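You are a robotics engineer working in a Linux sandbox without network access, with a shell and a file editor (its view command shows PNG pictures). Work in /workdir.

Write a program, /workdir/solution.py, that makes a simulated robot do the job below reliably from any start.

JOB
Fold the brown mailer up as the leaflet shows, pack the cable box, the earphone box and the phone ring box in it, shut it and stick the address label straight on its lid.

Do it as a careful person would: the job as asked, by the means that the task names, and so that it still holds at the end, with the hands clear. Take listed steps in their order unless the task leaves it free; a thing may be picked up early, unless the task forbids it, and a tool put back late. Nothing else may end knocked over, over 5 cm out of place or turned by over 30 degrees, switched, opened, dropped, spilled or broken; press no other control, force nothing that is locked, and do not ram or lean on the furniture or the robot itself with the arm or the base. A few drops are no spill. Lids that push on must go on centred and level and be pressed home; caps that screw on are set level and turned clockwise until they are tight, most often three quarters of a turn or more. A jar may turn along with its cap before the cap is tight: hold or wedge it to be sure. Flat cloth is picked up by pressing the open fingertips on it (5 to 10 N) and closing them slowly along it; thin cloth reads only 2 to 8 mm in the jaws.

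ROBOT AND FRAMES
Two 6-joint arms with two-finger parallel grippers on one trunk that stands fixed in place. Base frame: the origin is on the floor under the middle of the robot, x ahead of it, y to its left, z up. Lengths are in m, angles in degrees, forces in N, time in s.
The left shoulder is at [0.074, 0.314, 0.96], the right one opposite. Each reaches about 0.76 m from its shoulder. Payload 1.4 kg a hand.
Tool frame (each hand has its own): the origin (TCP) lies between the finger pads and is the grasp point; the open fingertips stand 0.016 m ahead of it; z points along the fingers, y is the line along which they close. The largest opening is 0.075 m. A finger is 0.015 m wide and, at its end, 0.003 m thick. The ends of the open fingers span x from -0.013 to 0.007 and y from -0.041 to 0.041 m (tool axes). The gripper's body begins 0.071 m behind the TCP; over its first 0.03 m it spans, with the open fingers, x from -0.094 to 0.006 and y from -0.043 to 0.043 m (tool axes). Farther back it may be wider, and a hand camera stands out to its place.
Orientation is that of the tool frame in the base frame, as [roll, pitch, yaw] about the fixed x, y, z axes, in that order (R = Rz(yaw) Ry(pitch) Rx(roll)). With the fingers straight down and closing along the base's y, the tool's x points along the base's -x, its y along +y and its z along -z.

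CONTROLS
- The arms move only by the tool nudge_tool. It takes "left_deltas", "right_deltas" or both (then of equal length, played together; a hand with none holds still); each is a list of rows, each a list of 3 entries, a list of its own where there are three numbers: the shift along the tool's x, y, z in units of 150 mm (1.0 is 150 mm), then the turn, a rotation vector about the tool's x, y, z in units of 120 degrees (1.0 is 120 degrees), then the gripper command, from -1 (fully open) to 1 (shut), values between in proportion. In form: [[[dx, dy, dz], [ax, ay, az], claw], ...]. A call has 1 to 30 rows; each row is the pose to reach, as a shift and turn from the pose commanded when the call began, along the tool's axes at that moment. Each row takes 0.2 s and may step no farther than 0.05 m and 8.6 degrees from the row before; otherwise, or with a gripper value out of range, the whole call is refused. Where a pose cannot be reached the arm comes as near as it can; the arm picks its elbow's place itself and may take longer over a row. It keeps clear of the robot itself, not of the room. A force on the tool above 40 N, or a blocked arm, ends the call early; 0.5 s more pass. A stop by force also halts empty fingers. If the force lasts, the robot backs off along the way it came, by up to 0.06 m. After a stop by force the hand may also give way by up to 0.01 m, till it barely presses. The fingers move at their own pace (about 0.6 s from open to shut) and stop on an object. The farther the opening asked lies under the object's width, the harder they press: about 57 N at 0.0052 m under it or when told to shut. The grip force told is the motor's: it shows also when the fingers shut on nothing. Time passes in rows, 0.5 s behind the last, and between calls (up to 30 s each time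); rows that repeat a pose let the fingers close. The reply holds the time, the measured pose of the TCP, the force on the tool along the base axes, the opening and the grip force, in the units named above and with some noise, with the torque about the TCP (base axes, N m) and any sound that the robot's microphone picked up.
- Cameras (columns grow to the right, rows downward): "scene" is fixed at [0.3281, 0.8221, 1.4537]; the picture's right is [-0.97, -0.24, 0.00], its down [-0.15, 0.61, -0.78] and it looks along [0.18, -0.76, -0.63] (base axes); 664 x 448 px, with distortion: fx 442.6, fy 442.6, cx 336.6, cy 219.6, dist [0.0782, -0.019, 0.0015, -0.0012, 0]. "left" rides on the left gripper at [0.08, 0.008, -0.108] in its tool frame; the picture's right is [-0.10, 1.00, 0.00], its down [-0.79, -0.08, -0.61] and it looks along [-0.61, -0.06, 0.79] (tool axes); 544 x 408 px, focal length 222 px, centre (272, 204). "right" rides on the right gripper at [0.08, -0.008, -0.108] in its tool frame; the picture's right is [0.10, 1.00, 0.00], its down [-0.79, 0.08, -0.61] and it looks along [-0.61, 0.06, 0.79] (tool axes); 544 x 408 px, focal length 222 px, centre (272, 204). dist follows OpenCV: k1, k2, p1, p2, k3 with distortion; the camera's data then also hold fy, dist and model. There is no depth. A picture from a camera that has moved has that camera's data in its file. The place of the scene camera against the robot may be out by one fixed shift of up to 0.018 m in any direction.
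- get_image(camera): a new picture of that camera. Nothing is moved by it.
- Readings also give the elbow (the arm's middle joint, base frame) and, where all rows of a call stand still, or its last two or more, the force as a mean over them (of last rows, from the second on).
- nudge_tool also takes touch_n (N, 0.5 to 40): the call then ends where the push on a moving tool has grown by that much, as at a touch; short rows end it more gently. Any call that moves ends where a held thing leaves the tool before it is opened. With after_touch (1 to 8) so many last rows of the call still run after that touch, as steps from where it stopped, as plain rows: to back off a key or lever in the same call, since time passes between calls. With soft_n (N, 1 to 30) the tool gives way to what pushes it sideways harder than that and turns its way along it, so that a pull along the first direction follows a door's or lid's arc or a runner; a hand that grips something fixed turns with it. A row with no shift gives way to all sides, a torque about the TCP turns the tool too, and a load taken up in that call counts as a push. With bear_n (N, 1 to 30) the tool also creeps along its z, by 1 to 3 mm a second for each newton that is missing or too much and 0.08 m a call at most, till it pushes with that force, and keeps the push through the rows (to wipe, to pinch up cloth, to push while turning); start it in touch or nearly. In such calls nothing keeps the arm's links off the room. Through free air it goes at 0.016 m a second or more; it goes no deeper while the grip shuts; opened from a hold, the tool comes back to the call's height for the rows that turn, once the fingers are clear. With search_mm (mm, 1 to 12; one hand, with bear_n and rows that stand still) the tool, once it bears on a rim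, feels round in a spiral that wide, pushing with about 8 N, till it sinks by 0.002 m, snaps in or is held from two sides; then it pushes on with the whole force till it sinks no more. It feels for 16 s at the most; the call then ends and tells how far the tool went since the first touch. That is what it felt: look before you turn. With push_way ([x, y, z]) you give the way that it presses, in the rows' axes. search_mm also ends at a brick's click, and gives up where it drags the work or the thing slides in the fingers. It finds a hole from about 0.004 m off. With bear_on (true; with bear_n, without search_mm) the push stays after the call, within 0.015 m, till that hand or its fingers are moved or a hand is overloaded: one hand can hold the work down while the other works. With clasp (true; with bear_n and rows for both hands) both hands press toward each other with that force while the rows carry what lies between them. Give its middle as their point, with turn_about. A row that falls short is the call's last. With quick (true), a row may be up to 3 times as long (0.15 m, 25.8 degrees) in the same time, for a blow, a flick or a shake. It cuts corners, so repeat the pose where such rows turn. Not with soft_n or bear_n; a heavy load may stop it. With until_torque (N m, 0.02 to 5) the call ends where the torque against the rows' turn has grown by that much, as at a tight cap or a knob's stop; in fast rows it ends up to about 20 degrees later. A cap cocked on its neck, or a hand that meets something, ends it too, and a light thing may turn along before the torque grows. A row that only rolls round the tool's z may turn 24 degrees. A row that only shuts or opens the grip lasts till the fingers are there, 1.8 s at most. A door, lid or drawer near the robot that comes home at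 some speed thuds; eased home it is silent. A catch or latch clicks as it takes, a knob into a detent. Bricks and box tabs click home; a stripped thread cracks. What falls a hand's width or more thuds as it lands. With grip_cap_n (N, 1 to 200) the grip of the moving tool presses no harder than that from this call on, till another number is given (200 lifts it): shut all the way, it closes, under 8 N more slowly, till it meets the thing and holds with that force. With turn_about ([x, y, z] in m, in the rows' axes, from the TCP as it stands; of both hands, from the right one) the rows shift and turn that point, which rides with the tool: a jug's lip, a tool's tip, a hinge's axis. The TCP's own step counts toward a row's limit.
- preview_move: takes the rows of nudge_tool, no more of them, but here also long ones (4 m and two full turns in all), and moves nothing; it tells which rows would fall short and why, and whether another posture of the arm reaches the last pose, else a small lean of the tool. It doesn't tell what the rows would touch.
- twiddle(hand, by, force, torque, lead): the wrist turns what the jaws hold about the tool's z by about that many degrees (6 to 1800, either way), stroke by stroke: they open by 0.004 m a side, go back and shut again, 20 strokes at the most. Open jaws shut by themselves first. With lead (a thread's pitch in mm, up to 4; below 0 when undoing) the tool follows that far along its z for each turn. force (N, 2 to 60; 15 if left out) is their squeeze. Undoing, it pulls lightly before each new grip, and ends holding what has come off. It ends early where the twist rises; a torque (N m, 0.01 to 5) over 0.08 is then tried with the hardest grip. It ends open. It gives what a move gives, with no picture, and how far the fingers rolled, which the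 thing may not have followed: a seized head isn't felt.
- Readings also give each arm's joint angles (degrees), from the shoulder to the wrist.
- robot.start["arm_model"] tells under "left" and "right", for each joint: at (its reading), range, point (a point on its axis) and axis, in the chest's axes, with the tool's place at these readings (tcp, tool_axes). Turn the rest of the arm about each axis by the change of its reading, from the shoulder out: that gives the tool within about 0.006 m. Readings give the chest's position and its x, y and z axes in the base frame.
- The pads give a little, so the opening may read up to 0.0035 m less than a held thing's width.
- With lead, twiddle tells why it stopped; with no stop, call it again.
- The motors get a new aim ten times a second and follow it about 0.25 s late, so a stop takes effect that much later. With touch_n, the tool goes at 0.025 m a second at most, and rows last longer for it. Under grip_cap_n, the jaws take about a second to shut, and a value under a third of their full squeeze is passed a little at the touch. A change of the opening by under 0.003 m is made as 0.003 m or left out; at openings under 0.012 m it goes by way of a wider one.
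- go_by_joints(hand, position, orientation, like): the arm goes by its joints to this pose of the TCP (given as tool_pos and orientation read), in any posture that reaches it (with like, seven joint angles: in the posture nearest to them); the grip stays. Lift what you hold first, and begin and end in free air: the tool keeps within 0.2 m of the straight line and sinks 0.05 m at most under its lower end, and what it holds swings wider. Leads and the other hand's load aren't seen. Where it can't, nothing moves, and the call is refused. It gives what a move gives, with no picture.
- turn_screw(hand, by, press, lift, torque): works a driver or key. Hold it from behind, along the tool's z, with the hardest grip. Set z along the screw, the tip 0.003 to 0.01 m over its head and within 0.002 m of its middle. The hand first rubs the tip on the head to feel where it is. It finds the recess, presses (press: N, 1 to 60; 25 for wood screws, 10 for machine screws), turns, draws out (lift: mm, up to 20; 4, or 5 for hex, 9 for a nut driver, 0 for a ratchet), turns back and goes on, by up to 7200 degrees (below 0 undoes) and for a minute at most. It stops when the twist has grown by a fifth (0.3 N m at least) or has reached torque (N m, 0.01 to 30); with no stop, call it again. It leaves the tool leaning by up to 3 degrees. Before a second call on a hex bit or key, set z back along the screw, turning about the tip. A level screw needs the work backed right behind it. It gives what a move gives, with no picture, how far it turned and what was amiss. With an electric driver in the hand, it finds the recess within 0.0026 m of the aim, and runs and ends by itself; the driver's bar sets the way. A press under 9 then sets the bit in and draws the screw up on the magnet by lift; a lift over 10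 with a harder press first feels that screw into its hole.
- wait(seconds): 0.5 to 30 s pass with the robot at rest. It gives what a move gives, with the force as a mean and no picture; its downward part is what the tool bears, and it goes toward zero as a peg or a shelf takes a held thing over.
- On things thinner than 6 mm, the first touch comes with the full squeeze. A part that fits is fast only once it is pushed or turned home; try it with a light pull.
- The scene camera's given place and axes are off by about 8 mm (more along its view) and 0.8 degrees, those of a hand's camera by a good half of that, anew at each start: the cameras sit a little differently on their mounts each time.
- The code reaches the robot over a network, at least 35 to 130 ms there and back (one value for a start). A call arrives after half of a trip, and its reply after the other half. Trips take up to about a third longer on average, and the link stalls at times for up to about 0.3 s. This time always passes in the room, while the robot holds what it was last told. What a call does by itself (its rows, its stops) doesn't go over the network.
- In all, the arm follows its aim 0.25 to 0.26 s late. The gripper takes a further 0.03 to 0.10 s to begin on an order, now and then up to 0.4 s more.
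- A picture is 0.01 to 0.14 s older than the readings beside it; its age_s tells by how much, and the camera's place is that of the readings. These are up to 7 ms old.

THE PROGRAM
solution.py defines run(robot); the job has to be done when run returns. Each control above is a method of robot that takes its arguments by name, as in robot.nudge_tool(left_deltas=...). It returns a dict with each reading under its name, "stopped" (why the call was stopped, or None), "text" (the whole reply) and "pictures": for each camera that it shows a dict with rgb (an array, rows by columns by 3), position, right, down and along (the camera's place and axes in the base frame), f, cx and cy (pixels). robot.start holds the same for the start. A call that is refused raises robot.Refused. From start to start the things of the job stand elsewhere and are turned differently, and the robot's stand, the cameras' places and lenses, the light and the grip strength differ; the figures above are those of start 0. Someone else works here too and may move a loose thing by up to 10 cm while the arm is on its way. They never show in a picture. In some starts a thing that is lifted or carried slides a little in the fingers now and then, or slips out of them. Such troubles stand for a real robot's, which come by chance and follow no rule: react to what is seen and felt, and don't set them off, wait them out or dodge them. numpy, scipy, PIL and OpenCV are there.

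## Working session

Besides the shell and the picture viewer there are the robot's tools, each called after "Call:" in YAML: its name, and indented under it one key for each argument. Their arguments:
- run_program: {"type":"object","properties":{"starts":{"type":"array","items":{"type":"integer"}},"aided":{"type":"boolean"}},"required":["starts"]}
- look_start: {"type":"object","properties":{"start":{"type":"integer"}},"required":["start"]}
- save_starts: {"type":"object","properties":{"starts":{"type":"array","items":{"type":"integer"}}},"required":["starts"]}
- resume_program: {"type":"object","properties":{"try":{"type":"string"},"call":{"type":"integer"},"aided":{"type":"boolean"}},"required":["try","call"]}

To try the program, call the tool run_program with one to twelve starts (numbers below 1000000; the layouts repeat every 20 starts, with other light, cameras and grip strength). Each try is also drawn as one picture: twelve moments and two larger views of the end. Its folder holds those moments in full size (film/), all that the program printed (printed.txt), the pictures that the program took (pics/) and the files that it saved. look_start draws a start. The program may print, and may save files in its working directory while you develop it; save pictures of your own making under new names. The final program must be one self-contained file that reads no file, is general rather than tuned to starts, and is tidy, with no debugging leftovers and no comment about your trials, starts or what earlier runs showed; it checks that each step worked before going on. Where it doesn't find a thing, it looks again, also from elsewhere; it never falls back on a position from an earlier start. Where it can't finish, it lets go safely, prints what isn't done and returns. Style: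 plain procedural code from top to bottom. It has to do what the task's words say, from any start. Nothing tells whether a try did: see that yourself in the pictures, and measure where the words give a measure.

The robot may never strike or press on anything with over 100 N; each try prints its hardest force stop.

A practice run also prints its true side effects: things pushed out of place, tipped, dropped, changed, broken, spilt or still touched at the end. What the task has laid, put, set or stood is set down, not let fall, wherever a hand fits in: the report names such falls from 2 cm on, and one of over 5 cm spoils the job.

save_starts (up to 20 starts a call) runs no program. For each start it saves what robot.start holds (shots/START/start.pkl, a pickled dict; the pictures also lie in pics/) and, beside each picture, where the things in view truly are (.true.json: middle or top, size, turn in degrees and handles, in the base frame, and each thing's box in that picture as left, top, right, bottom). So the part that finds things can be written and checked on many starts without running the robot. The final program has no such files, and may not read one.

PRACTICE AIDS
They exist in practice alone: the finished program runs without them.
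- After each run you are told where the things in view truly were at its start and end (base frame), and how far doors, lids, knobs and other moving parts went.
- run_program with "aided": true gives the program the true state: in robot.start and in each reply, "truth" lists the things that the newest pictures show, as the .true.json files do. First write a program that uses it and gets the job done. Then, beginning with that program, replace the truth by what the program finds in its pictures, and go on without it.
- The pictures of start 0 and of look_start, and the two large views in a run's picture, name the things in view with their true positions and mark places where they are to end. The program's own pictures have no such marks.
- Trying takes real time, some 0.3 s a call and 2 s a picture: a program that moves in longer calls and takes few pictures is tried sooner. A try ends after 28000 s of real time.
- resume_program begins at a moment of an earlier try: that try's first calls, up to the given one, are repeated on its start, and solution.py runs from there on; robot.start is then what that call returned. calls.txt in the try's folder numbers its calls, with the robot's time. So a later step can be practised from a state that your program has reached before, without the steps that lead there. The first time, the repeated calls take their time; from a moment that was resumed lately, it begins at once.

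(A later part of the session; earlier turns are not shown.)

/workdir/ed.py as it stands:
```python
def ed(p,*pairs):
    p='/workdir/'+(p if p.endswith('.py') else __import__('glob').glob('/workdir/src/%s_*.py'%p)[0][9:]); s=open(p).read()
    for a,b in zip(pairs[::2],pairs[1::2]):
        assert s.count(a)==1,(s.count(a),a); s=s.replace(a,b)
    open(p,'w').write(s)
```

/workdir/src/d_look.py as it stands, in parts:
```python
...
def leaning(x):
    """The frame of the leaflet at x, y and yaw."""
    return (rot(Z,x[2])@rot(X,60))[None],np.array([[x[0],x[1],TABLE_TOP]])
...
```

```bash
cd /workdir; cat src/c_move.py src/i_run.py; cat mx.sh mk.sh; cat k27.py
```

```text
"## Moving"
def call(name,**arguments):
    try: reply=getattr(S.robot,name)(**arguments)
    except S.robot.Refused as error: raise Trouble('%s was refused: %s'%(name,error))
    if 'left_tool_pos' in reply: S.reading=reply
    S.clicked=S.clicked or 'click' in str(reply.get('heard'))
    dbg(note(name,reply))
    return reply
def require(condition,complaint):
    if not condition: raise Trouble(complaint)
def rest(seconds):
    stopped=call('wait',seconds=seconds)['stopped']
    if stopped:
        for h in HANDS: stand_still(h)
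        raise Trouble('a hand gave way: %s'%stopped)
def work_at(x,y,yaw): S.place=np.array([x,y,yaw],float)
def work_frame(): return np.r_[S.place[:2],TABLE_TOP],rot(Z,S.place[2])
def hand(heading=0,pitch=0,lean=0):
    """Orientation of a hand that points down and closes along X, then pitched to point back, leant and turned."""
    return rot(Z,90+heading)@rot(X,lean)@rot(Y,-pitch)@DOWN
def fingertip(side,width): return TIP+side*width/2*Y
def levers(h,p,R,tip):
    """Joint angles at a pose in the work frame, and how the point tip shifts and turns with each joint."""
    origin,frame=work_frame(); point=origin+frame@p; q=joints(h,point-frame@R@tip,frame@R)
    if q is None: raise Trouble('the %s hand cannot reach its place'%h)
    places,axes=arm(h,q)[2:4]
    return q,np.cross(axes,point-places)@frame,axes@frame
def aim(h,p,R,width=None,tip=TIP,force=(0,0,0),moment=(0,0,0)):
    """The command that brings the hand's point tip to p and makes its soft joints push with a force and a moment (N mm)."""
    q,shifts,turns=levers(h,np.array(p,float),R,tip); give=np.degrees((shifts@force+turns@moment)/JOINT_STIFFNESS)
    return SimpleNamespace(command=arm(h,q-S.errors[h]+give)[:2],pose=arm(h,q)[:2],width=width)
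def offset(goal,by):
    """An aim shifted along the base's axes."""
    return SimpleNamespace(command=(goal.command[0]+by,goal.command[1]),pose=(goal.pose[0]+by,goal.pose[1]),width=goal.width)
def compliance(h,p,R,tip):
    shifts=levers(h,p,R,tip)[1]
    return shifts.T/JOINT_STIFFNESS@shifts
def true_pose(h): return arm(h,joints(h,*read_pose(h,S.reading))+S.errors[h])[:2]
def where(h,tip=TIP):
    """Place of a point of the hand, and the hand's orientation, in the work frame."""
    (p,R),(origin,frame)=true_pose(h),work_frame()
    return (p+R@tip-origin)@frame,frame.T@R
def opening(h): return 1000*S.reading[h+'_gripper_width']
def stand_still(h):
    """Take the hand's measured pose as its command, as the robot does after a stop."""
    pose=read_pose(h,S.reading); S.aims[h]=SimpleNamespace(command=pose,pose=pose,width=S.aims[h].width if h in S.aims else opening(h))
def between(a,b,t):
    turn=Rotation.from_matrix(a[1].T@b[1]).as_rotvec()
    return a[0]+t*(b[0]-a[0]),a[1]@Rotation.from_rotvec(t*turn).as_matrix()
def angle_between(A,B): return np.degrees(np.arccos(np.clip((np.trace(A.T@B)-1)/2,-1,1)))
def rows_along(last,aims,step):
    """Aims in steps short enough for one row each."""
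    rows=[]
    for goal in aims:
        (p0,R0),(p1,R1)=last.command,goal.command; n=int(max(np.linalg.norm(p1-p0)/step,angle_between(R0,R1)/7.5))+1
        width=last.width if goal.width is None else goal.width
        rows+=[SimpleNamespace(command=between(last.command,goal.command,k/n),pose=between(last.pose,goal.pose,k/n),width=width) for k in range(1,n+1)]
        last=rows[-1]
    return rows
def room(h,goal,width,others=(),folds=()):
    """Margins (mm) of an aim: to the joint limits, the trunk, the table, the things on it, other blocks and the mailer."""
    margins=[3*min(slack(h,*goal.command),slack(h,*goal.pose))]
    if margins[0]<0: return margins
    commanded,true=arm_blocks(h,*goal.command,width),arm_blocks(h,*goal.pose,width); body=some(true,slice(2,None)); origin,frame=work_frame()
    margins+=[gap(some(commanded,slice(9)),TRUNK)-9,2*gap(body,TABLE),gap(true,joined(*S.obstacles.values()))]
    return margins+[gap(commanded,other) for other in others]+[2*point_gap(sheet(S.fold|fold)@frame.T+origin,body) for fold in folds]
def best(options,margins):
    """The option whose least margin is the largest."""
    def score(option):
        try: found=margins(option)
        except Trouble: return -999
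        return min(found)+.02*np.minimum(found,40).sum()
    return max(options,key=score)
def delta(start,row):
    (p0,R0),(p,R)=start.command,row.command
    return [((p-p0)@R0/150).tolist(),(Rotation.from_matrix(R0.T@R).as_rotvec(degrees=True)/120).tolist(),float(np.clip(1-row.width/37.5,-1,1))]
def checked_deltas(rows,n):
    """The first n rows as the robot takes them; where an arm would touch the trunk, they are edged away from it."""
    for _ in range(4):
        deltas={h+'_deltas':[delta(S.aims[h],row) for row in rows[h][:n]] for h in rows}
        preview=call('preview_move',**deltas)['text']; short=re.search(r'(left|right) hand would fall short: row (\d+)',preview)
        if 'fall short' not in preview: return deltas
        require(short and 'body' in preview,preview); h,first=short[1],int(short[2])-1
        dbg(print('   edged',preview[:110]))
        rows[h][first:]=[SimpleNamespace(command=(row.command[0]+5*X+3*Z,row.command[1]),pose=row.pose,width=row.width) for row in rows[h][first:]]
    raise Trouble(preview)
def move(paths,step=30,**options):
    """Take one or both hands through their aims."""
    rows={h:rows_along(S.aims[h],aims,step) for h,aims in paths.items()}; restarts=0
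    dbg(audit(rows,step))
    while any(rows.values()):
        n=min(30,max(map(len,rows.values())))
        for h in rows:
            rows[h]+=[(rows[h] or[S.aims[h]])[-1]]*(n-len(rows[h]))
            n=next((k for k in range(1,n) if angle_between(S.aims[h].command[1],rows[h][k].command[1])>115),n)
        reply=call('nudge_tool',**checked_deltas(rows,n),**options); stopped=reply['stopped']
        for h in rows: S.aims[h]=rows[h][n-1]
        if stopped or 'out of reach' in reply['text']:
            idle={h:[S.aims[h]] for h in HANDS if h not in rows}
            for h in HANDS: stand_still(h)
            restarts+=1; require('left the tool' in str(stopped) and restarts<6,'a move was stopped: %s'%stopped); move(idle)
            done=re.search(r'row (\d+)',stopped); n=min(n,int(done.group(1))) if done else n
            rows={h:rows_along(S.aims[h],rows[h][n-1:],step+1) for h in rows}
        else: rows={h:rows[h][n:] for h in rows}
def go(h,*aims,**options): move({h:aims},**options)
def settle(h,p,R,width=None,tip=TIP):
    """Bring the hand to a place in spite of its joints' friction; returns what had to be added to the aim."""
    trim=np.zeros(3)
    for last in(False,False,True):
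        go(h,aim(h,p+trim,R,width,tip),step=12); miss=p-where(h,tip)[0]
        if last or np.linalg.norm(miss)<2: return trim
        trim=trim+.8*miss
def in_base(h,p,R,width=None):
    origin,frame=work_frame()
    return aim(h,(p-origin)@frame,frame.T@R,width)
def park(*hands,width=None): move({h:[in_base(h,(270,-330*SIDE[h],984),rot(Z,30*SIDE[h])@DOWN,width)] for h in hands},step=45)
"## The job"
STEPS=[(calibrate,),(survey,),(square_up,),(lift_flap,),(push_flap,),(fold_back,),(fold_front,),(press_walls,),*[(step,h) for h in HANDS for step in(fold_ears,crease_side,roll_side)],(ready_box,),*[(pack,name) for name in ITEMS],(ready_lid,),(fold_flap,),(fold_wing,'right'),(fold_wing,'left'),(shut_lid,),(stick_label,)]
def begin(robot):
    vars(S).update(robot=robot,reading=robot.start,tries=1,aims={},clicked=False,grips={},locked={},load=None,way_back={},labelled=False,lifted=set(),stirred={},worked=set(),guesses=[],flat_place=None,box_place=None,fold=dict.fromkeys(FOLDS,0),mounts={},wood={},obstacles={})
    S.errors={camera:np.zeros(6) for camera in CAMERAS}; S.usual=np.zeros(18); S.doubt=np.diag(np.r_[[1.2]*12,[8]*3,[.7]*3]**2); work_at(0,0,0)
    for h in HANDS: stand_still(h)
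def back_away(h):
    """Draw a hand back along its fingers and up; a box in the left hand stays in it."""
    s=SIDE[h]; p,R=where(h); width=S.aims[h].width if opening(h)<1 or h=='left' and S.load else min(opening(h)+14,75)
    def path(way,last):
        back=p-way*R[:,2]; up=np.maximum(back,(-999,-999,110)); out=np.maximum(up*[s,1,1],(180,-999,160))*[s,1,1]
        return [aim(h,spot,R,width) for spot in(p,p,back,up)]+[aim(h,out,last,width)]
    def margins(option): return [min(room(h,goal,width)[:2]) for goal in path(*option)]+[5+option[0]/10-(option[1] is not R)]
    go(h,*path(*best(itertools.product((60,40,20,0),(R,hand(45*s,30))),margins)),step=20)
def withdraw():
    """Let go of the mailer and take both hands away from it."""
    for h in HANDS[::-1]:
        try:
            let_go(h)
            if where(h)[0][2]<200 or abs(where(h)[0][0])<180: back_away(h)
        except Trouble as trouble: print('The %s hand did not get clear: %s.'%(h,trouble))
    park(*HANDS)
    dbg(print('   sync',*[(S.aims[h].command[0]-read_pose(h,S.reading)[0]).round() for h in HANDS]))
def attempt(step,*arguments):
    """Do a step; where it does not work, stand back, see how things are and try again."""
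    S.worked=set()
    for tries in range(1,6):
        S.tries=min(tries,3)
        try:
            if tries>1:
                withdraw()
                if S.place.any(): look(lost=True)
            put_back()
            return step(*arguments)
        except Trouble as trouble:
            print('%s, try %d: %s.'%(step.__name__,tries,trouble))
            dbg(snag(trouble))
    raise Trouble('%s did not work'%step.__name__)
def give_up():
    """Put back what is in the hands and stand clear."""
    try:
        withdraw()
        for h,way in S.way_back.items():
            go(h,*way,step=15); width=min(opening(h)+14,75)
            go(h,*[SimpleNamespace(**vars(goal)|{'width':width}) for goal in(way[-1],*way[::-1])],step=15); park(h)
    except Trouble as trouble: print('The hands did not get clear: %s.'%trouble)
def run(robot):
    begin(robot)
    for k,step in enumerate(STEPS):
        try: attempt(*step)
        except Trouble:
            give_up(); print('Not done:',', '.join(' '.join([job.__name__.replace('_',' '),*parts]) for job,*parts in STEPS[k:]))
            return
    print('The mailer is folded, packed, shut and labelled.')
#!/bin/bash
cd /workdir; (echo "DROPS_=$1"; cat x2.py) > x3.py; ./mk.sh ${2:-17},True x3.py
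#!/bin/bash
# usage: mk.sh "args of dev_run" [override.py]
cd /workdir; mkdir -p snap; n=snap/$(date +%d%H%M%S).py; cat src/[a-z]_*.py harness.py $2 > $n; if [ -z "$2" ]; then echo "BUILT='mk.sh'" >> $n; fi; echo "def run(robot): dev_run(robot,$1)" >> $n; cp $n solution.py; python3 -c "import ast;ast.parse(open('solution.py').read())"
from dv import *
sh=shots(133,209); name='cable box'
for i,s in enumerate(sh[:20]):
    if s['tag'].startswith('locate'):
        views=load(s); t=time.time(); r=find_box(views,name,False); print(i,[v.camera for v in views],'%.1f s'%(time.time()-t),'ev %.0f'%r.evidence,end=' '); judge_thing(name,r)
        mask,size=ITEMS[name][:2]
        for foot in(0,1,4):
            f=fit_thing(views,mask,block_shape(*size),standing,np.r_[400,52,-16,foot],[8,8,10,1.5],(22,14,10,6,4)); print(foot,f.x,f.found,f.missed,f.evidence)
        save(overlay(views,1.4),2)
```

```bash
cd /workdir; cat src/b_see.py src/d_look.py
```

```text
"## Cameras"
"# The outer and inner outline of an open finger as its own hand's camera sees it."
FINGER_OUTER=np.array([(6.4,39.6,11.2),(6.5,40.4,6.3),(6.5,41.5,.2),(6.6,42.6,-7),(6.8,44.4,-15.5),(6.9,48,-24),(7,51.9,-33.7),(7.1,55.9,-43.4),(7.2,59.6,-53.1)])
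FINGER_INNER=np.array([(3.7,37.3,14.8),(-1.5,36.6,13),(-6.9,36.6,9.9),(-11.4,36.8,5.1),(-16.8,36.8,-1),(-23,37.1,-8.2),(-29.2,37.5,-15.5),(-36.2,37.9,-24),(-43.9,38.4,-32.5)])
def project(picture,pose,points):
    """Pixels at which a camera at this pose sees the points."""
    local=(points-pose[0])@pose[1]; x,y=np.moveaxis(local[...,:2]/np.maximum(local[...,2:],1),-1,0)
    if 'dist' in picture:
        k1,k2,p1,p2,k3=picture['dist']; r=np.minimum(x*x+y*y,2); grow=1+k1*r+k2*r**2+k3*r**3
        x,y=x*grow+2*p1*x*y+p2*(r+2*x*x),y*grow+p1*(r+2*y*y)+2*p2*x*y
    return np.stack([picture['f']*x+picture['cx']-.5,picture.get('fy',picture['f'])*y+picture['cy']-.5],-1)
def given_pose(picture):
    u,_,v=np.linalg.svd(np.array([picture['right'],picture['down'],picture['along']]).T)
    return 1000*np.array(picture['position']),u@v
def shifted(pose,by): return pose[0]+by[:3],Rotation.from_rotvec(by[3:],degrees=True).as_matrix()@pose[1]
def sample(image,pixels):
    """The image's values at the pixels, and 0 outside it."""
    return map_coordinates(image,[pixels[...,1],pixels[...,0]],order=1)
def peak_offset(before,peak,after): return np.clip(.5*(before-after)/(before-2*peak+after-1e-9),-1,1)
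def find_mount(h,picture):
    """Pose of a hand's camera in its tool frame, from the outlines of the open fingers."""
    s=SIDE[h]; right=unit(np.array([.0974*s,.9952,0])); along=np.array([-.6093,.0596*s,.7908]); along=unit(along-right*(along@right))
    drawn=np.array([79.8,-8*s,-107.8]),np.array([right,np.cross(along,right),along]).T
    image=cv2.GaussianBlur(picture['rgb'][...,0]**.7,(0,0),.7); steps=np.linspace(0,8,25)
    points=np.array([np.array([np.interp(steps,range(9),c) for c in outline.T]).T*[1,k,1]-.46*Y for k in(1,-1) for outline in(FINGER_OUTER,FINGER_INNER)])
    def pixels(by): return project(picture,shifted(drawn,by),points)
    normals=unit(np.gradient(pixels(np.zeros(6)),axis=1))[...,::-1]*[1,-1]*np.array([1,-1,-1,1])[:,None,None]
    def contrast(by): at=pixels(by); return np.clip(sample(image,at+1.5*normals)-sample(image,at-1.5*normals),-5,5).sum()
    by=max((np.r_[drawn[1]@shift,0,0,0] for shift in itertools.product(range(-10,11),range(-10,11),(-9,-4.5,0,4.5,9))),key=contrast)
    for reach in(3,2,2):
        at,t=pixels(by),np.arange(-reach,reach+.01,.25)
        slope=gaussian_filter1d(sample(image,at[:,:,None]+t[:,None]*normals[:,:,None]),2,axis=2,order=1)
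        k=slope[...,1:-1].argmax(2)[...,None]+1; near=[np.take_along_axis(slope,k+i,2)[...,0] for i in(-1,0,1)]
        edges=at+normals*(t[k[...,0]]+.25*peak_offset(*near))[...,None]; weight=np.clip(near[1]/.6,0,1)/.3
        def misfit(x): return np.r_[(((pixels(x)-edges)*normals).sum(2)*weight).ravel(),x[:3]/4,x[3:]/.17]
        by=least_squares(misfit,by,loss='soft_l1').x
    return shifted(drawn,by)
def make_view(camera,picture,reading):
    """A picture with its log brightness, its two log colour ratios, the joint angles, and bodies that screen the view."""
    rgb=picture['rgb'].astype(np.float32); log=np.log(cv2.GaussianBlur(rgb,(0,0),.9)+3)
    return SimpleNamespace(camera=camera,picture=picture,screen=np.zeros((0,1,4)),light=np.log(rgb.mean(2)+6),red=log[...,0]-log[...,1],yellow=log[...,1]-log[...,2],q={h:joints(h,*read_pose(h,reading)) for h in HANDS},width={h:1000*reading[h+'_gripper_width'] for h in HANDS})
def camera_pose(view,errors=None):
    """Where the view's camera truly is."""
    error=(errors or S.errors)[view.camera]
    if view.camera=='scene': return shifted(given_pose(view.picture),error)
    p,R=arm(view.camera,view.q[view.camera]+error)[:2]; mount=S.mounts[view.camera]
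    return p+R@mount[0],R@mount[1]
"## Fitting shapes to pictures"
def solid(outlines,height,piece=14):
    """Flat convex bodies: their faces as planes, and their edges cut into short pieces."""
    planes,pieces,owners=[],[],[]
    for k,outline in enumerate(outlines):
        normals,offsets=sides_of(outline); faces=[(0,0,1,height),(0,0,-1,0),*np.c_[normals,0*offsets,offsets]]
        planes.append(faces+[faces[0]]*(10-len(faces))); corners=np.array(outline,float)
        edges=[(np.r_[a,z],np.r_[b,z]) for a,b in zip(corners,np.roll(corners,1,0)) for z in(0,height)]
        if height>8: edges+=[(np.r_[a,0],np.r_[a,height]) for a in corners]
        for a,b in edges:
            cuts=np.linspace(a,b,int(np.linalg.norm(b-a)/piece+1.5)); pieces+=zip(cuts,cuts[1:]); owners+=[k]*(len(cuts)-1)
    return SimpleNamespace(planes=np.array(planes,float),pieces=np.array(pieces),owners=np.array(owners))
def moved_planes(planes,R,t):
    normals=planes[...,:3]@R.transpose(0,2,1)
    return np.concatenate([normals,planes[...,3:]+normals@t[...,None]],2)
def block_planes(shape,pad):
    centres,axes,halves=shape
    return moved_planes(np.concatenate([np.tile(np.r_[np.eye(3),-np.eye(3)],(len(halves),1,1)),np.tile(halves+pad,2)[...,None]],2),axes,centres)
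def arm_planes(view):
    """The faces of the robot's parts, which hide what lies behind them."""
    out=[block_planes(TRUNK,0)]
    for h in HANDS:
        p,R=arm(h,view.q[h]+S.errors[h])[:2]; w=view.width[h]/2; own=h==view.camera; pad=1.5 if own else 6
        fingers=np.array([[(1,0,0,6.5+pad),(0,0,1,16+pad),(0,-k,0,pad-w),(0,k,.25,w+7+pad),(-.75,0,.66,12.5+pad),(0,0,-1,72)] for k in(1,-1)])
        out+=[block_planes(some(arm_blocks(h,p,R,75),[3] if own else slice(3,None)),pad),moved_planes(fingers,np.array([R,R]),np.array([p,p]))]
    return np.concatenate(out)
def first_hit(eye,points,planes,shrink=0):
    """Where the rays from the eye through the points first meet a body, in parts of the way to each point."""
    flat=planes.reshape(-1,4).astype(np.float32); rate=(points-eye).astype(np.float32)@flat[:,:3].T+np.float32(1e-9)
    t=((flat[:,3]-shrink-flat[:,:3]@eye).astype(np.float32)/rate).reshape(len(points),*planes.shape[:2]); leaving=(rate>0).reshape(t.shape)
    enter,leave=np.where(leaving,0,t).max(2),np.where(leaving,t,np.inf).min(2)
    return np.where(enter<leave,enter,np.inf).min(1,initial=np.inf)
def edge_clues(view,pose,planes,ends,mask,reach,inner):
    """For each piece of edge in view: its number, its normal in the picture, and likely edges along that normal."""
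    eye,middle=pose[0],ends.mean(1); pixels=project(view.picture,pose,ends); centre=pixels.mean(1); depth=(middle-eye)@pose[1][:,2]
    along=pixels[:,1]-pixels[:,0]; normal=unit(along)[:,::-1]*[1,-1]; size=np.array(mask.shape[::-1])
    seen=np.flatnonzero((depth>40)&(centre>3).all(1)&(centre<size-4).all(1)&(np.linalg.norm(along,axis=1)>1.5))
    seen=seen[first_hit(eye,middle[seen],planes,.3)>1-1/depth[seen]]; seen=seen[first_hit(eye,middle[seen],view.screen)>1]
    pixel=normal[seen]@pose[1][:,:2].T*(depth[seen]/view.picture['f'])[:,None]; arms=arm_planes(view)
    def covered(bodies,offsets,limit): return np.array([first_hit(eye,middle[seen]+k*pixel,bodies)<limit for k in offsets])
    left2,left,right,right2=covered(planes,(-2.5,-.3,.3,2.5),9); thick=covered(planes,(-6,6),9).any(0)
    outline=(left&left2&~right&~right2)|(right&right2&~left&~left2)
    keep=(outline|(inner&left&right&left2&right2))&~covered(arms,(-2,2),np.where(outline,1.3,1)).any(0)
    seen,outline=seen[keep],outline[keep]; normal=normal[seen]*np.where(left[keep],1,-1)[:,None]
    t=np.arange(-reach-4,reach+4.1,.5); line=centre[seen,None,None]+t[:,None,None]*normal[:,None,None]+np.linspace(-.4,.4,5)[:,None]*along[seen,None,None]
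    inside,light=sample(mask,line).mean(2),sample(view.light,line).mean(2)
    step=-gaussian_filter1d(inside,2.6,order=1)*3.6*np.clip(np.roll(inside,5,1)+.5,0,1)*np.clip(.5-np.roll(inside,-5,1),0,1)
    shade=np.hypot(gaussian_filter1d(light,1.8,order=1)*25,np.maximum(gaussian_filter1d(light,4)-gaussian_filter1d(light,1.5),0)*25)
    shade=.5*np.tanh(shade)*np.clip(np.minimum(np.roll(inside,6,1),np.roll(inside,-6,1))+.3,0,1)
    strength=np.where(outline[:,None],step,shade); before,peak,after=strength[:,7:-9],strength[:,8:-8],strength[:,9:-7]
    order=np.argsort(np.where((peak>before)&(peak>=after),-peak,0),1)[:,:5]
    offsets=np.take_along_axis(t[8:-8]+.5*peak_offset(before,peak,after),order,1)
    weights=np.take_along_axis(np.where((peak>before)&(peak>=after),np.clip(peak,0,1)**2,0),order,1)
    known=(abs(inside[:,abs(t)<5]).mean(1)>.5)&thick[keep]
    return SimpleNamespace(seen=seen,normal=normal,offsets=offsets,weights=weights,outline=outline&known,noise=np.hypot(.8,view.picture['f']/depth[seen]),centre=centre[seen])
def fit(views,masks,shape,place,start,covariance,reaches,inner=False):
    """Adjust a shape's parameters, and any camera errors behind them, until its edges lie on those of the pictures.

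    place(x) gives the bodies' frames and the views' camera poses. The result also counts the pieces of outline
    that were found and missed, and weighs the evidence of all edges.
    """
    x,prior=start.copy(),np.linalg.inv(covariance); free=np.flatnonzero(np.diag(covariance)>1e-5)
    def edges(R,t): return shape.pieces@R[shape.owners].transpose(0,2,1)+t[shape.owners,None]
    for reach in reaches:
        R,t,poses=place(x); ends,planes=edges(R,t),moved_planes(shape.planes,R,t)
        clues=[edge_clues(view,pose,planes,ends,mask,reach,inner and reach<12) for view,pose,mask in zip(views,poses,masks)]
        def across(x):
            R,t,poses=place(x); middles=edges(R,t).mean(1)
            return np.concatenate([(project(view.picture,pose,middles[c.seen])*c.normal).sum(1) for view,pose,c in zip(views,poses,clues)])
        here=across(x); slopes=np.zeros((len(here),len(x)))
        for k in free: slopes[:,k]=(across(x+.05*np.eye(len(x))[k])-here)/.05
        offsets,weights,outline,noise=[np.concatenate([getattr(c,name) for c in clues]) for name in('offsets','weights','outline','noise')]
        spread=np.minimum(((slopes@covariance)*slopes).sum(1),(reach/2)**2); change=np.zeros(len(x))
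        for cooling in .55**np.arange(9):
            variance=noise**2+cooling*spread; likely=weights*np.exp(-.5*(offsets-(slopes@change)[:,None])**2/variance[:,None])
            share=likely/(likely.sum(1,keepdims=True)+.03); trust=.5/variance
            information=slopes.T@(slopes*(trust*share.sum(1))[:,None])+prior
            change=np.linalg.solve(information,slopes.T@(trust*(share*offsets).sum(1))+prior@(start-x))
        x=x+change
    found=share.sum(1)>.5
    dbg(setattr(S,'clues',(clues,found,slopes@change)))
    evidence=(np.log((likely.sum(1)+.03)/.1)*np.where(outline,1,.5)).sum()-(x-start)@prior@(x-start)
    evidence+=.15*sum(covered_area(view,pose,planes,mask) for view,pose,mask in zip(views,poses,masks))
    return SimpleNamespace(x=x,covariance=np.linalg.inv(information),found=(outline&found).sum(),missed=(outline&~found).sum(),evidence=evidence)
CAMERAS=('left','right','scene')
"# How far each camera error may stray between two looks; the joints have some play."
PLAY=np.diag(np.r_[[.25]*12,[.3]*3,[.02]*3]**2)
def fit_thing(views,mask_of,shape,frames,start,doubt,reaches=(14,8,5),inner=False):
    """Fit a thing's parameters together with the cameras' errors; frames(parameters) places its bodies."""
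    n=len(start); covariance=np.zeros((n+18,n+18)); covariance[:n,:n]=np.diag(np.square(doubt)); covariance[n:,n:]=S.doubt+PLAY
    def errors(x): return dict(zip(CAMERAS,x[n:].reshape(3,6)))
    def place(x): return *frames(x[:n]),[camera_pose(view,errors(x)) for view in views]
    result=fit(views,[mask_of(view) for view in views],shape,place,np.r_[start,S.usual],covariance,reaches,inner)
    result.errors,result.doubt,result.x=errors(result.x),result.covariance[n:,n:],result.x[:n]
    result.good=result.found>=6 and result.missed<.3*result.found
    return result
def passable(result):
    """Whether the best fit to be had will do; a background of the thing's own colour hides some of its outline."""
    return result.found>=6 and result.missed<(.25+.15*S.tries)*result.found
def adopt(result):
    """Work with the camera errors of this fit from now on, and let them correct the usual ones."""
    S.errors=result.errors; gain=S.doubt@np.linalg.inv(S.doubt+PLAY)
    S.usual=S.usual+gain@(np.concatenate([S.errors[c] for c in CAMERAS])-S.usual)
    S.doubt=S.doubt-gain@(S.doubt+PLAY-result.doubt)@gain.T+.03*PLAY
def coarse_rays(view,pose):
    """Points on the rays through every eighth pixel, row by row."""
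    picture=view.picture; v,u=np.mgrid[4:view.light.shape[0]:8,4:view.light.shape[1]:8]
    return pose[0]+np.c_[(u.ravel()-picture['cx'])/picture['f'],(v.ravel()-picture['cy'])/picture['f'],np.ones(u.size)]@pose[1].T
def covered_area(view,pose,planes,mask):
    """How much of the mask the bodies explain; what they cover outside it counts against them."""
    rays=coarse_rays(view,pose); covered=first_hit(pose[0],rays,planes)<first_hit(pose[0],rays,view.screen)
    return mask[4::8,4::8].ravel()[covered]@np.isinf(first_hit(pose[0],rays[covered],arm_planes(view)))
def unhidden(view,mask):
    """The mask, with 0 wherever an arm is in the way."""
    pose=camera_pose(view); free=np.isinf(first_hit(pose[0],coarse_rays(view,pose),arm_planes(view))).reshape(mask[4::8,4::8].shape)
    return np.pad(mask*cv2.resize(free*1.,mask.shape[::-1]),1)
def search(views,parts,xs,ys,yaws):
    """The pose (x, y, yaw) on the table at which a pattern of (mask, points, weight) parts is seen best."""
    places=np.array([(x,y,TABLE_TOP) for x in xs for y in ys]); scores=np.zeros((len(yaws),len(places)))
    for view in views:
        pose=camera_pose(view); shown=first_hit(pose[0],places,block_planes(S.obstacles.get('leaflet',TRUNK),0))>1
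        shown&=first_hit(pose[0],places+20*Z,view.screen)>1
        for mask_of,points,weight in parts:
            mask=unhidden(view,cv2.GaussianBlur(mask_of(view),(0,0),1.5))
            for k,yaw in enumerate(yaws):
                pixels=project(view.picture,pose,places[:,None]+points@rot(Z,yaw).T)+1.5
                u,v=np.moveaxis(np.clip(pixels,0,np.array(mask.shape[::-1])-1).astype(int),-1,0); scores[k]+=weight*mask[v,u].mean(1)*shown
    k,i=np.unravel_index(scores.argmax(),scores.shape)
    return np.r_[places[i,:2],yaws[k]]
def around(middle,span,step): return middle+np.arange(-span,span+.1,step)
def patch(length,width,height,n=4):
    """Points over a level rectangle."""
    return np.array([(x*length,y*width,height) for x in np.linspace(-.42,.42,n) for y in np.linspace(-.42,.42,n)])
def border(length,width,height,n=5):
    """Points along the sides of a level rectangle."""
    return np.array([(x*length,y*width,height) for t in np.linspace(-.4,.4,n) for k in(-.5,.5) for x,y in((t,k),(k,t))])
def block_shape(length,width,height): return solid([[(x*length/2,y*width/2) for x,y in((-1,-1),(1,-1),(1,1),(-1,1))]],height,10)
def standing(x):
    """The frame of a thing at x, y, yaw and height."""
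    return rot(Z,x[2])[None],np.array([[x[0],x[1],TABLE_TOP+x[3]]])
def tilted(size,x):
    """The frame of a block at x, y, yaw and height that is then tilted about its middle, along and across."""
    turn=rot(Z,x[2])@rot(Y,x[4])@rot(X,x[5])
    return turn[None],(np.array([x[0],x[1],TABLE_TOP+x[3]])+size[2]/2*(Z-turn[:,2]))[None]
"## Colours"
def table_grid(view,height=0,step=5):
    """Points spread over the table's front part, and their pixels."""
    x,y=np.meshgrid(np.arange(120,800,step),np.arange(-650,700,step),indexing='ij'); points=np.stack([x,y,0*x+TABLE_TOP+height],-1)
    return points,project(view.picture,camera_pose(view),points)
def learn_wood(view):
    """Note the table's colour in this camera; all other colours are told from it."""
    pixels=table_grid(view)[1]; red,yellow,light=[sample(image,pixels).ravel() for image in(view.red,view.yellow,view.light)]
    wood=(light>3.9)&(yellow-red>.15); counts,edges=np.histogram(red[wood],np.arange(-.2,.4,.01))
    wood&=abs(red-edges[gaussian_filter1d(counts*1.,1.5).argmax()]-.005)<.03
    S.wood[view.camera]=np.median(red[wood]),np.median(yellow[wood])
def tint(view): return view.red-S.wood[view.camera][0],view.yellow-S.wood[view.camera][1],cv2.GaussianBlur(view.light,(0,0),.8)
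def all_of(*tests): return np.clip(np.minimum.reduce(tests),-1,1)
def card_mask(view):
    """1 where the picture shows card, -1 where it shows something else, and 0 where it is too dark to tell."""
    red,_,light=tint(view)
    return all_of((red-.0425)/.034,(.36-red)/.04)*np.clip((light-3.3)/.4,0,1)
def blue_mask(view):
    red,yellow,_=tint(view)
    return all_of((-.76-red-yellow)/.12)
def orange_mask(view):
    red,yellow,_=tint(view)
    return all_of((red-.22)/.08,(yellow-.6*red+.3)/.1)
def white_mask(view):
    red,yellow,light=tint(view)
    return all_of((-.17-yellow)/.05,np.maximum(np.minimum((red+yellow+.425)/.035,(light-3.95)/.15),(light-4.75)/.15),(red+yellow+.6)/.05)
def label_mask(view):
    """White that is brighter than the table."""
    red,yellow,light=tint(view); wood=np.median(np.r_[4.6,light[(abs(red)<.03)&(abs(yellow)<.05)&(light>3.5)]])
    return all_of((-.15-yellow)/.06,(cv2.morphologyEx(light,cv2.MORPH_CLOSE,np.ones((3,3)))-wood-.05)/.2)
def slate_mask(view):
    """The dark, bluish grey of the tray and the feeder."""
    red,yellow,light=tint(view)
    return all_of((-.38-red-yellow)/.06,(4.6-light)/.2)
def paper_mask(view):
    red,yellow,light=tint(view)
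    return all_of((red+yellow+.35)/.03,np.maximum((-.1-yellow)/.05,(red-.04)/.03),(light-4.2)/.2)
"## Looking"
MAILER=solid([panel[3] for panel in PANELS.values()],3)
FOLDS=['rock','roll','up']+HINGES
def pictures(*cameras):
    views=[make_view(camera,call('get_image',camera=camera)['pictures'][camera],S.reading) for camera in cameras]
    dbg(keep(views))
    return views
def mailer_points(): origin,frame=work_frame(); return sheet(S.fold)@frame.T+origin
def mailer_frames(x):
    turn=rot(Z,x[2]); R,t=map(np.array,zip(*panel_frames(dict(zip(FOLDS,x[3:]))).values()))
    return turn@R,t@turn.T+[*x[:2],TABLE_TOP]
def screened(views):
    """The views, with the mailer's standing panels noted as hiding what lies behind them."""
    for view in views: view.screen=moved_planes(MAILER.planes,*mailer_frames(np.r_[S.place,[S.fold[name] for name in FOLDS]]))[1:]
    return views
def fit_mailer(views,place,fold,moved=(),shift=6,reaches=(14,8,5)):
    """Fit the mailer from a guess; the hinges that were just moved are the least sure."""
    doubt=[shift,shift,shift/2]+[9 if name in moved else 2.5 if name in HINGES else .6 for name in FOLDS]
    return fit_thing(views,card_mask,MAILER,mailer_frames,np.r_[place,[fold.get(name,0) for name in FOLDS]],doubt,reaches,True)
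def search_mailer(views,fold,xs,ys,yaws):
    points=sheet(fold)
    return search(views,[(card_mask,points[::len(points)//110],1)],xs,ys,yaws)
def look(expected={},*others,lost=False):
    """Measure the mailer's place and folds, which are expected to be as given, or else as in one of the others.

    Where that does not fit, or a step was broken off, the hinges that were worked on are tried at all angles.
    """
    views=pictures(*CAMERAS); S.stirred|=expected; S.worked|=set(S.stirred)
    folds=[S.fold,*(S.guesses or[S.fold|S.stirred])] if lost else[S.fold|expected|other for other in({},*others)]
    if not lost: S.guesses=folds
    def likeliest(guesses,*loose):
        results=[fit_mailer(views,place,fold,S.stirred if lost else expected,*loose) for place,fold in guesses]
        return max(results,key=lambda result:result.evidence+4*(result is results[0]))
    def varied(result,name,angles):
        place,fold=result.x[:3],dict(zip(FOLDS,result.x[3:]))
        return likeliest([(place,fold)]+[(place,fold|{name:angle}) for angle in angles])
    result=likeliest([(S.place,fold) for fold in folds])
    if lost or not result.good:
        x,y,yaw=S.place; guesses=[(search_mailer(views,fold,around(x,120,12),around(y,120,12),around(yaw,42,7)),fold) for fold in folds]
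        result=likeliest([(S.place,folds[0])]+guesses,12,(24,14,8,5))
        for name in FOLDS:
            if name in S.worked and(lost or not result.good): result=varied(result,name,range(-45*(name[-3:]=='ear'),121,15))
        for name in('back','lid','front'):
            if not result.good: result=varied(result,name,result.x[3+FOLDS.index(name)]+np.array([-24,-12,12,24]))
    dbg(judge(result,views))
    require(passable(result),'the mailer was not seen clearly')
    adopt(result); work_at(*result.x[:3]); S.fold=dict(zip(FOLDS,result.x[3:]))|{'roll':0,'up':0}|S.locked
    S.stirred,S.guesses={},[]
    if S.fold['rock']<8: S.fold['rock']=0
    for h in S.grips: note_grip(h,S.grips[h][0])
def locate(name,h,finder):
    """Look for a thing from one place after another."""
    for x,y,turn in((270,330,30),(300,360,-10),(330,220,-30),(350,440,30),(330,120,0)):
        go(h,in_base(h,(x,-y*SIDE[h],984),rot(Z,turn*SIDE[h])@DOWN),step=45); result=finder(pictures(h,'scene'))
        dbg(judge_thing(name,result))
        if result.good: return result
    raise Trouble('the %s was not found'%name)
def find_blank(views): return fit_mailer(views,search_mailer(views,{},range(200,520,12),range(-170,180,12),around(-90,60,6)),{},(),12,(24,14,8,5))
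def find_block(views,mask_of,size,foot,xs,ys,yaws,*known):
    """Search a part of the table for a block of one colour, and measure its x, y, yaw and height above the table."""
    length,width,height=size; top=foot+height
    guess=search(views,[(mask_of,patch(length,width,top),1),(mask_of,border(length+26,width+26,top),-.7)],xs,ys,yaws)
    guesses=[np.r_[guess+[0,0,turn],foot] for turn in(0,90) if turn==0 or np.ptp(yaws)>90]+list(known)
    return max((fit_thing(views,mask_of,block_shape(*size),standing,guess,[8,8,10,1.5],(22,14,10,6,4)) for guess in guesses),key=lambda result:result.evidence)
def find_leaning(views,mask_of,size,near,*known):
    """Measure a block that may lean, stand on edge or lie on another, from the space that its colour fills in all views."""
    corner=np.r_[near-88,TABLE_TOP]; cells=corner+4*np.mgrid[:45,:45,:28].reshape(3,-1).T; filled=np.zeros(len(cells))
    for view in views:
        pose=camera_pose(view); filled+=sample(unhidden(view,mask_of(view)),project(view.picture,pose,cells)+1)*(first_hit(pose[0],cells,view.screen)>1)
    shape=block_shape(*size); points=.9*(shape.pieces[::2,0]-size[2]/2*Z); shifts=np.array(list(itertools.product(range(-42,43,7),range(-42,43,7),(4,21,60)))); guesses=list(known)
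    for tilts in[(0,0),*[(tilt,0) for tilt in(20,40,60,90)],*[(0,tilt) for tilt in(25,50,90)]]:
        turns=np.array([tilted(size,(0,0,yaw,0,*tilts))[0][0] for yaw in range(0,360,12)]); middles=shifts+[88,88,abs(turns[0,2])@size/2]
        at=(middles[:,None,None]+points@turns.transpose(0,2,1))/4; scores=map_coordinates(filled.reshape(45,45,28),np.moveaxis(at,-1,0),order=1).sum(2)
        i,k=np.unravel_index(scores.argmax(),scores.shape); guesses.append(np.r_[middles[i,:2]+corner[:2],12*k,middles[i,2]-size[2]/2,tilts])
    return max((fit_thing(views,mask_of,shape,lambda x:tilted(size,x),guess,[6,6,8,4,8,8],(18,12,7,4)) for guess in guesses),key=lambda result:result.evidence)
def held_block(h,views,mask_of,size,middle,axes):
    """Measure how a block sits in a hand now, from its middle and its axes in the tool frame as it was taken."""
    p,R=true_pose(h); poses=[camera_pose(view) for view in views]
    def moved(x): return middle+[x[0],0,x[1]],rot(Y,x[2])@axes
    def place(x):
        centre,turn=moved(x); turn=R@turn
        return turn[None],(p+R@centre-turn[:,2]*size[2]/2)[None],poses
    result=fit(views,[mask_of(view) for view in views],block_shape(*size),place,np.zeros(3),np.diag([4.,3,5])**2,(24,14,8) if views[0].camera==h else(8,5,4))
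    dbg(judge_held('',result))
    return moved(result.x*(result.found>=6))
def find_label(views): return find_block(views,label_mask,LABEL,74,range(280,620,9),range(-560,-180,9),around(-90,30,15))
def find_tray(views):
    guess=search(views,[(slate_mask,border(230,130,8),1),(slate_mask,border(285,185,8),-1)],range(220,660,14),range(130,560,14),range(0,180,10))
    return fit_thing(views,slate_mask,block_shape(250,150,14),standing,np.r_[guess,0],[12,12,8,.5],(18,10,6))
def leaning(x):
    """The frame of the leaflet at x, y and yaw."""
    return (rot(Z,x[2])@rot(X,60))[None],np.array([[x[0],x[1],TABLE_TOP]])
def find_leaflet(views):
    inside,beyond=[(border(420+grow,297+grow,0,8)+148*Y)@rot(X,60).T for grow in(-30,40)]
    guess=search(views,[(paper_mask,inside,1),(paper_mask,beyond,-1)],range(480,820,14),range(-260,260,14),around(-90,18,6))
    result=fit_thing(views,paper_mask,solid([[(-210,0),(210,0),(210,297),(-210,297)]],2,20),leaning,guess,[15,15,5],(18,10,6))
    result.good=result.found>max(25,1.5*result.missed)
    return result
```

```bash
cd /workdir; python3 - <<'E'
from ed import ed
ed('g',"        if leaning.good and leaning.evidence>result.evidence+20*result.good: result=leaning",
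"        clean=result.good and result.missed<.15*result.found and result.x[3]<8\n        if leaning.good and not clean and leaning.evidence>result.evidence+20*result.good: result=leaning")
E
grep -n "def audit" -A14 harness.py; cat x2.py; ./mx.sh "{'cable box':[1.55,0.3],'earphone box':[1.45,0.1],'phone ring box':[1.5,0.05]}" 17
```

```text
16:def audit(*a): pass
17-def note(name,r):
18-    D.n+=1
19-    if name in('nudge_tool','wait'):
20-        f=sys._getframe(2)
21-        while f.f_code.co_name in('go','move','rest','settle','_rest'): f=f.f_back
22-        T=getattr(D,'trace',None)
23-        if T is None: T=D.trace=open('trace.txt','w',1)
24-        try: _print(D.n,'%s:%d'%(f.f_code.co_name,f.f_lineno),*['%s %s F%s w%.1f'%(h[0],where(h)[0].round().astype(int),(np.array(r[h+'_ft_force'])@work_frame()[1]).round().astype(int),opening(h)) for h in HANDS],file=T)
25-        except Exception: pass
26-    if r.get('heard'): print('   heard',r['heard'])
27-    if r.get('stopped'): print('   stop',r['stopped'][:70])
28-    new={TRUE.get(t['name'][13:],t['name']):dict(t,t=D.n) for t in r.get('truth',[])}; D.truth.update(new)
29-    if 'brown mailer' in new and new['brown mailer']['tilt']<2:
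30-        b=new['brown mailer']
# forced drops along the carry
import random
DROPS=dict(DROPS_)
_go=go
def true_box(name):
    for c in('scene','left','right'): call('get_image',camera=c)
    t=D.truth[name]; p=(np.array(t['centre'])*1000-work_frame()[0])@work_frame()[1]; tr=D.truth['picking tray']
    q=(np.array(t['centre'])-tr['centre'])@rot(Z,tr['yaw'])*1000
    return 'mailer frame %s yaw %.0f tilt %.0f; tray frame %s%s'%(p.round(),(t['yaw']-S.place[2]+90)%180-90,t['tilt'],q[:2].round(),'' if t['t']>D.n-3 else ' (old)')
def go(h,*aims,**options):
    f=sys._getframe(1)
    if f.f_code.co_name=='pack' and S.load and options.get('step')==40 and len(aims)==2 and DROPS.get(f.f_locals['name']):
        name=f.f_locals['name']; t=DROPS[name].pop(0); a,b=([S.aims[h],*aims]*2)[int(t):int(t)+2]; u=t%1
        mid=SimpleNamespace(command=between(a.command,b.command,u),pose=between(a.pose,b.pose,u),width=None)
        _go(h,*aims[:int(t)],mid,**options); _go(h,*[SimpleNamespace(command=mid.command,pose=mid.pose,width=75)]*3); _go(h,SimpleNamespace(command=mid.command,pose=mid.pose,width=0))
        print('   DROP',name,t,true_box(name)); return _go(h,*aims[int(t):],**options)
    _go(h,*aims,**options)
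_restore=restore
def restore(robot):
    k=_restore(robot); c,a,hf=S.obstacles['tray']; S.tray=np.r_[c[0,:2],np.degrees(np.arctan2(a[0,1,0],a[0,0,0])),0]; S.loose=dict.fromkeys(list(ITEMS)[max(k-15,0):],np.r_[S.tray,0,0]); S.packed=getattr(S,'packed',{})
    return k
STEPS=[(globals()[f.__name__],*a) for f,*a in STEPS]
```

Call:
resume_program:
  try: "112_start209"
  call: 591
  aided: true

```text
start 209: the program ran to its end; ended at 1127 s after 571 calls; force stops 0; side effects: none; picture: runs/134_start209/film.png
truly, at the start (base frame, m): brown mailer middle [0.324, -0.079, 0.751], turned -93.0 degrees; cable box middle [0.395, 0.192, 0.762], turned -175.0 degrees; brown mailer inside top [0.328, -0.079, 0.753], turned -93.0 degrees; earphone box middle [0.392, 0.27, 0.762], turned 177.0 degrees; phone ring box middle [0.39, 0.348, 0.762], turned -172.0 degrees; address label middle [0.411, -0.415, 0.825], turned -90.0 degrees; brown mailer right outer wall middle [0.317, -0.196, 0.751], turned to -0.0 degrees (shut 90.0, open 0.0); picking tray middle [0.392, 0.27, 0.757], turned -178.0 degrees; brown mailer front wall middle [0.244, -0.074, 0.751], turned to 0.0 degrees (shut 90.0, open 0.0); brown mailer back wall middle [0.404, -0.084, 0.751], turned to -0.0 degrees (shut 90.0, open 0.0); brown mailer left inner wall middle [0.334, 0.102, 0.751], turned to -0.0 degrees (shut 90.0, open 0.0); brown mailer right front ear middle [0.239, -0.182, 0.751], turned to -0.0 degrees (shut 90.0, open 0.0); brown mailer right back ear middle [0.397, -0.191, 0.751], turned to 0.0 degrees (shut 90.0, open 0.0); brown mailer right wall top middle [0.315, -0.229, 0.751], turned to -0.0 degrees (shut 90.0, open 0.0); brown mailer left wall top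 middle [0.332, 0.071, 0.751], turned to -0.0 degrees (shut 90.0, open 0.0); brown mailer right inner wall middle [0.313, -0.26, 0.751], turned to -0.0 degrees (shut 90.0, open 0.0)
truly, at the end (base frame, m): brown mailer middle [0.408, -0.074, 0.751], turned -99.0 degrees; cable box middle [0.417, -0.037, 0.761], turned 170.0 degrees; brown mailer inside top [0.412, -0.074, 0.753], turned -99.0 degrees; earphone box middle [0.43, -0.101, 0.761], turned -98.0 degrees; phone ring box middle [0.388, -0.094, 0.761], turned -98.0 degrees; address label middle [0.411, -0.415, 0.825], turned -90.0 degrees; brown mailer left lid wing middle [0.473, 0.016, 0.86], turned to -0.0 degrees (shut 90.0, open 0.0); brown mailer left wall top middle [0.421, 0.011, 0.81], turned to 83.1 degrees (shut 90.0, open 0.0); picking tray middle [0.392, 0.271, 0.757], turned -178.0 degrees; brown mailer left outer wall middle [0.421, 0.014, 0.781], turned to 89.6 degrees (shut 90.0, open 0.0); brown mailer left inner wall middle [0.42, 0.007, 0.782], turned to 96.2 degrees (shut 90.0, open 0.0); left drawer of the table middle [0.398, 0.21, 0.655], slid to 0.0 (shut 0.0, open 0.31); brown mailer lid middle [0.458, -0.081, 0.859], turned to -0.9 degrees (shut 90.0, open 0.0); brown mailer tuck flap middle [0.458, -0.081, 0.935], turned to 0.9 degrees (shut 90.0, open 0.0); brown mailer front wall middle [0.357, -0.066, 0.78], turned to 90.2 degrees (shut 90.0, open 0.0); brown mailer right lid wing middle [0.444, -0.178, 0.86], turned to -1.3 degrees (shut 90.0, open 0.0)
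truly, parts that move: brown mailer right outer wall turns from 90 (shut) to 0 (open) degrees: -0 at the start, -0 to 90.6 on the way, 89.5 at the end; brown mailer front wall turns from 90 (shut) to 0 (open) degrees: 0 at the start, 0 to 98 on the way, 90.2 at the end; brown mailer back wall turns from 90 (shut) to 0 (open) degrees: -0 at the start, -0 to 161.9 on the way, 90.5 at the end; brown mailer left inner wall turns from 90 (shut) to 0 (open) degrees: -0 at the start, -0 to 110.1 on the way, 96.2 at the end; brown mailer right front ear turns from 90 (shut) to 0 (open) degrees: -0 at the start, -1.3 to 172 on the way, 89.4 at the end; brown mailer right back ear turns from 90 (shut) to 0 (open) degrees: 0 at the start, -76.4 to 172 on the way, 89.5 at the end; brown mailer right wall top turns from 90 (shut) to 0 (open) degrees: -0 at the start, -0 to 98 on the way, 89.5 at the end; brown mailer left wall top turns from 90 (shut) to 0 (open) degrees: -0 at the start, -0.1 to 92.7 on the way, 83.1 at the end
iler frame [-271.  -49.   12.] yaw -63 tilt 180; tray frame [-1. 73.]
pack, try 2: the earphone box slipped out.
   snag ['pack:1045', 'require:377']
   peek 43 snag [408 -74 -99] z751 tilt 0
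   sync [ 1.  1. -0.] [ 0. -1.  0.]
  48 earphone box 10/17 [ 449 -203  -76    1    0    0] e [  53 -401   86] z 4 tilt 180 BAD
  49 earphone box 48/0 [ 391  194 -162    5    0    0] e [-5 -4  0] z 4 tilt 180 
   way earphone box (0, 1, 37, 7) margin 60 room 44
  50 earphone box 11/0 [ 390  282 -162    4    0    0] e [-4 -6 -1] z 4 tilt 180 
   way earphone box (0, 1, 37, 7) margin 60 room 44
  51 earphone box 34/4 [ 390  285 -161    5    0    0] e [-4 -3  0] z 4 tilt 180 
  53 held  15/0 [-0.1  0.5  0.1]
  54 pack 126/1 [408 -74 -99] e [-7 -4  0] front=90(-1) 
  55 earphone box 15/1 [ 423 -106 -100    3] e [-4 -5 -1] z 3 tilt 180 
== 17 pack phone ring box call 998 t 978
  56 phone ring box 41/0 [387 346   8   5   0   0] e [-3 -3  0] z 4 tilt 0 
   way phone ring box (0, 1, 19, 3) margin 60 room 50
  57 phone ring box 32/0 [386 347   7   5   0   0] e [-4 -2 -1] z 4 tilt 0 
   DROP phone ring box 1.5 mailer frame [-163.   -9.    8.] yaw -5 tilt 180; tray frame [-20. 188.]
pack, try 1: the phone ring box slipped out.
   snag ['pack:1045', 'require:377']
   peek 58 snag [408 -74 -99] z751 tilt 0
   sync [-1.  1.  2.] [ 0. -1.  1.]
  59  145/0 [408 -74 -99] e [-7 -5  0] front=90(+5) 
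  63 phone ring box 57/0 [ 414   79 -105    1    0    0] e [-5 -5 -1] z 0 tilt 180 
  64 phone ring box 32/0 [ 414   79 -105    1    0    0] e [-5 -5 -1] z 0 tilt 180 
   way phone ring box (0, 1, 34, 3) margin 10 room 36
  65 phone ring box 22/0 [ 416   79 -105    1    0    0] e [-3 -5 -1] z 0 tilt 180 
   heard thud
   DROP phone ring box 0.05 mailer frame [-167.  -34.    8.] yaw -6 tilt 180; tray frame [  4. 179.]
pack, try 2: the phone ring box slipped out.
   snag ['pack:1045', 'require:377']
   peek 66 snag [408 -74 -99] z751 tilt 0
   sync [-2.  2.  1.] [-2. -1.  1.]
  71 phone ring box 48/0 [ 389   87 -105    1    0    0] e [-5 -5  0] z 0 tilt 180 
  72 phone ring box 29/0 [ 388   86 -105    4    0    0] e [-6 -6  0] z 0 tilt 180 
   way phone ring box (0, 1, 34, 3) margin 18 room 27
  73 phone ring box 22/0 [ 392   86 -105    1    0    0] e [-2 -6  0] z 0 tilt 180 
  75 held  12/0 [ 0.6 -0.7 -1.2]
  76 pack 107/0 [408 -74 -99] e [-7 -4  0] front=90(-1) 
  77 phone ring box 14/1 [ 383 -104  -95    3] e [ -5 -10   3] z 3 tilt 180 
== 18 end call 1162 t 1127
real 776 s, began 10:40:00
```

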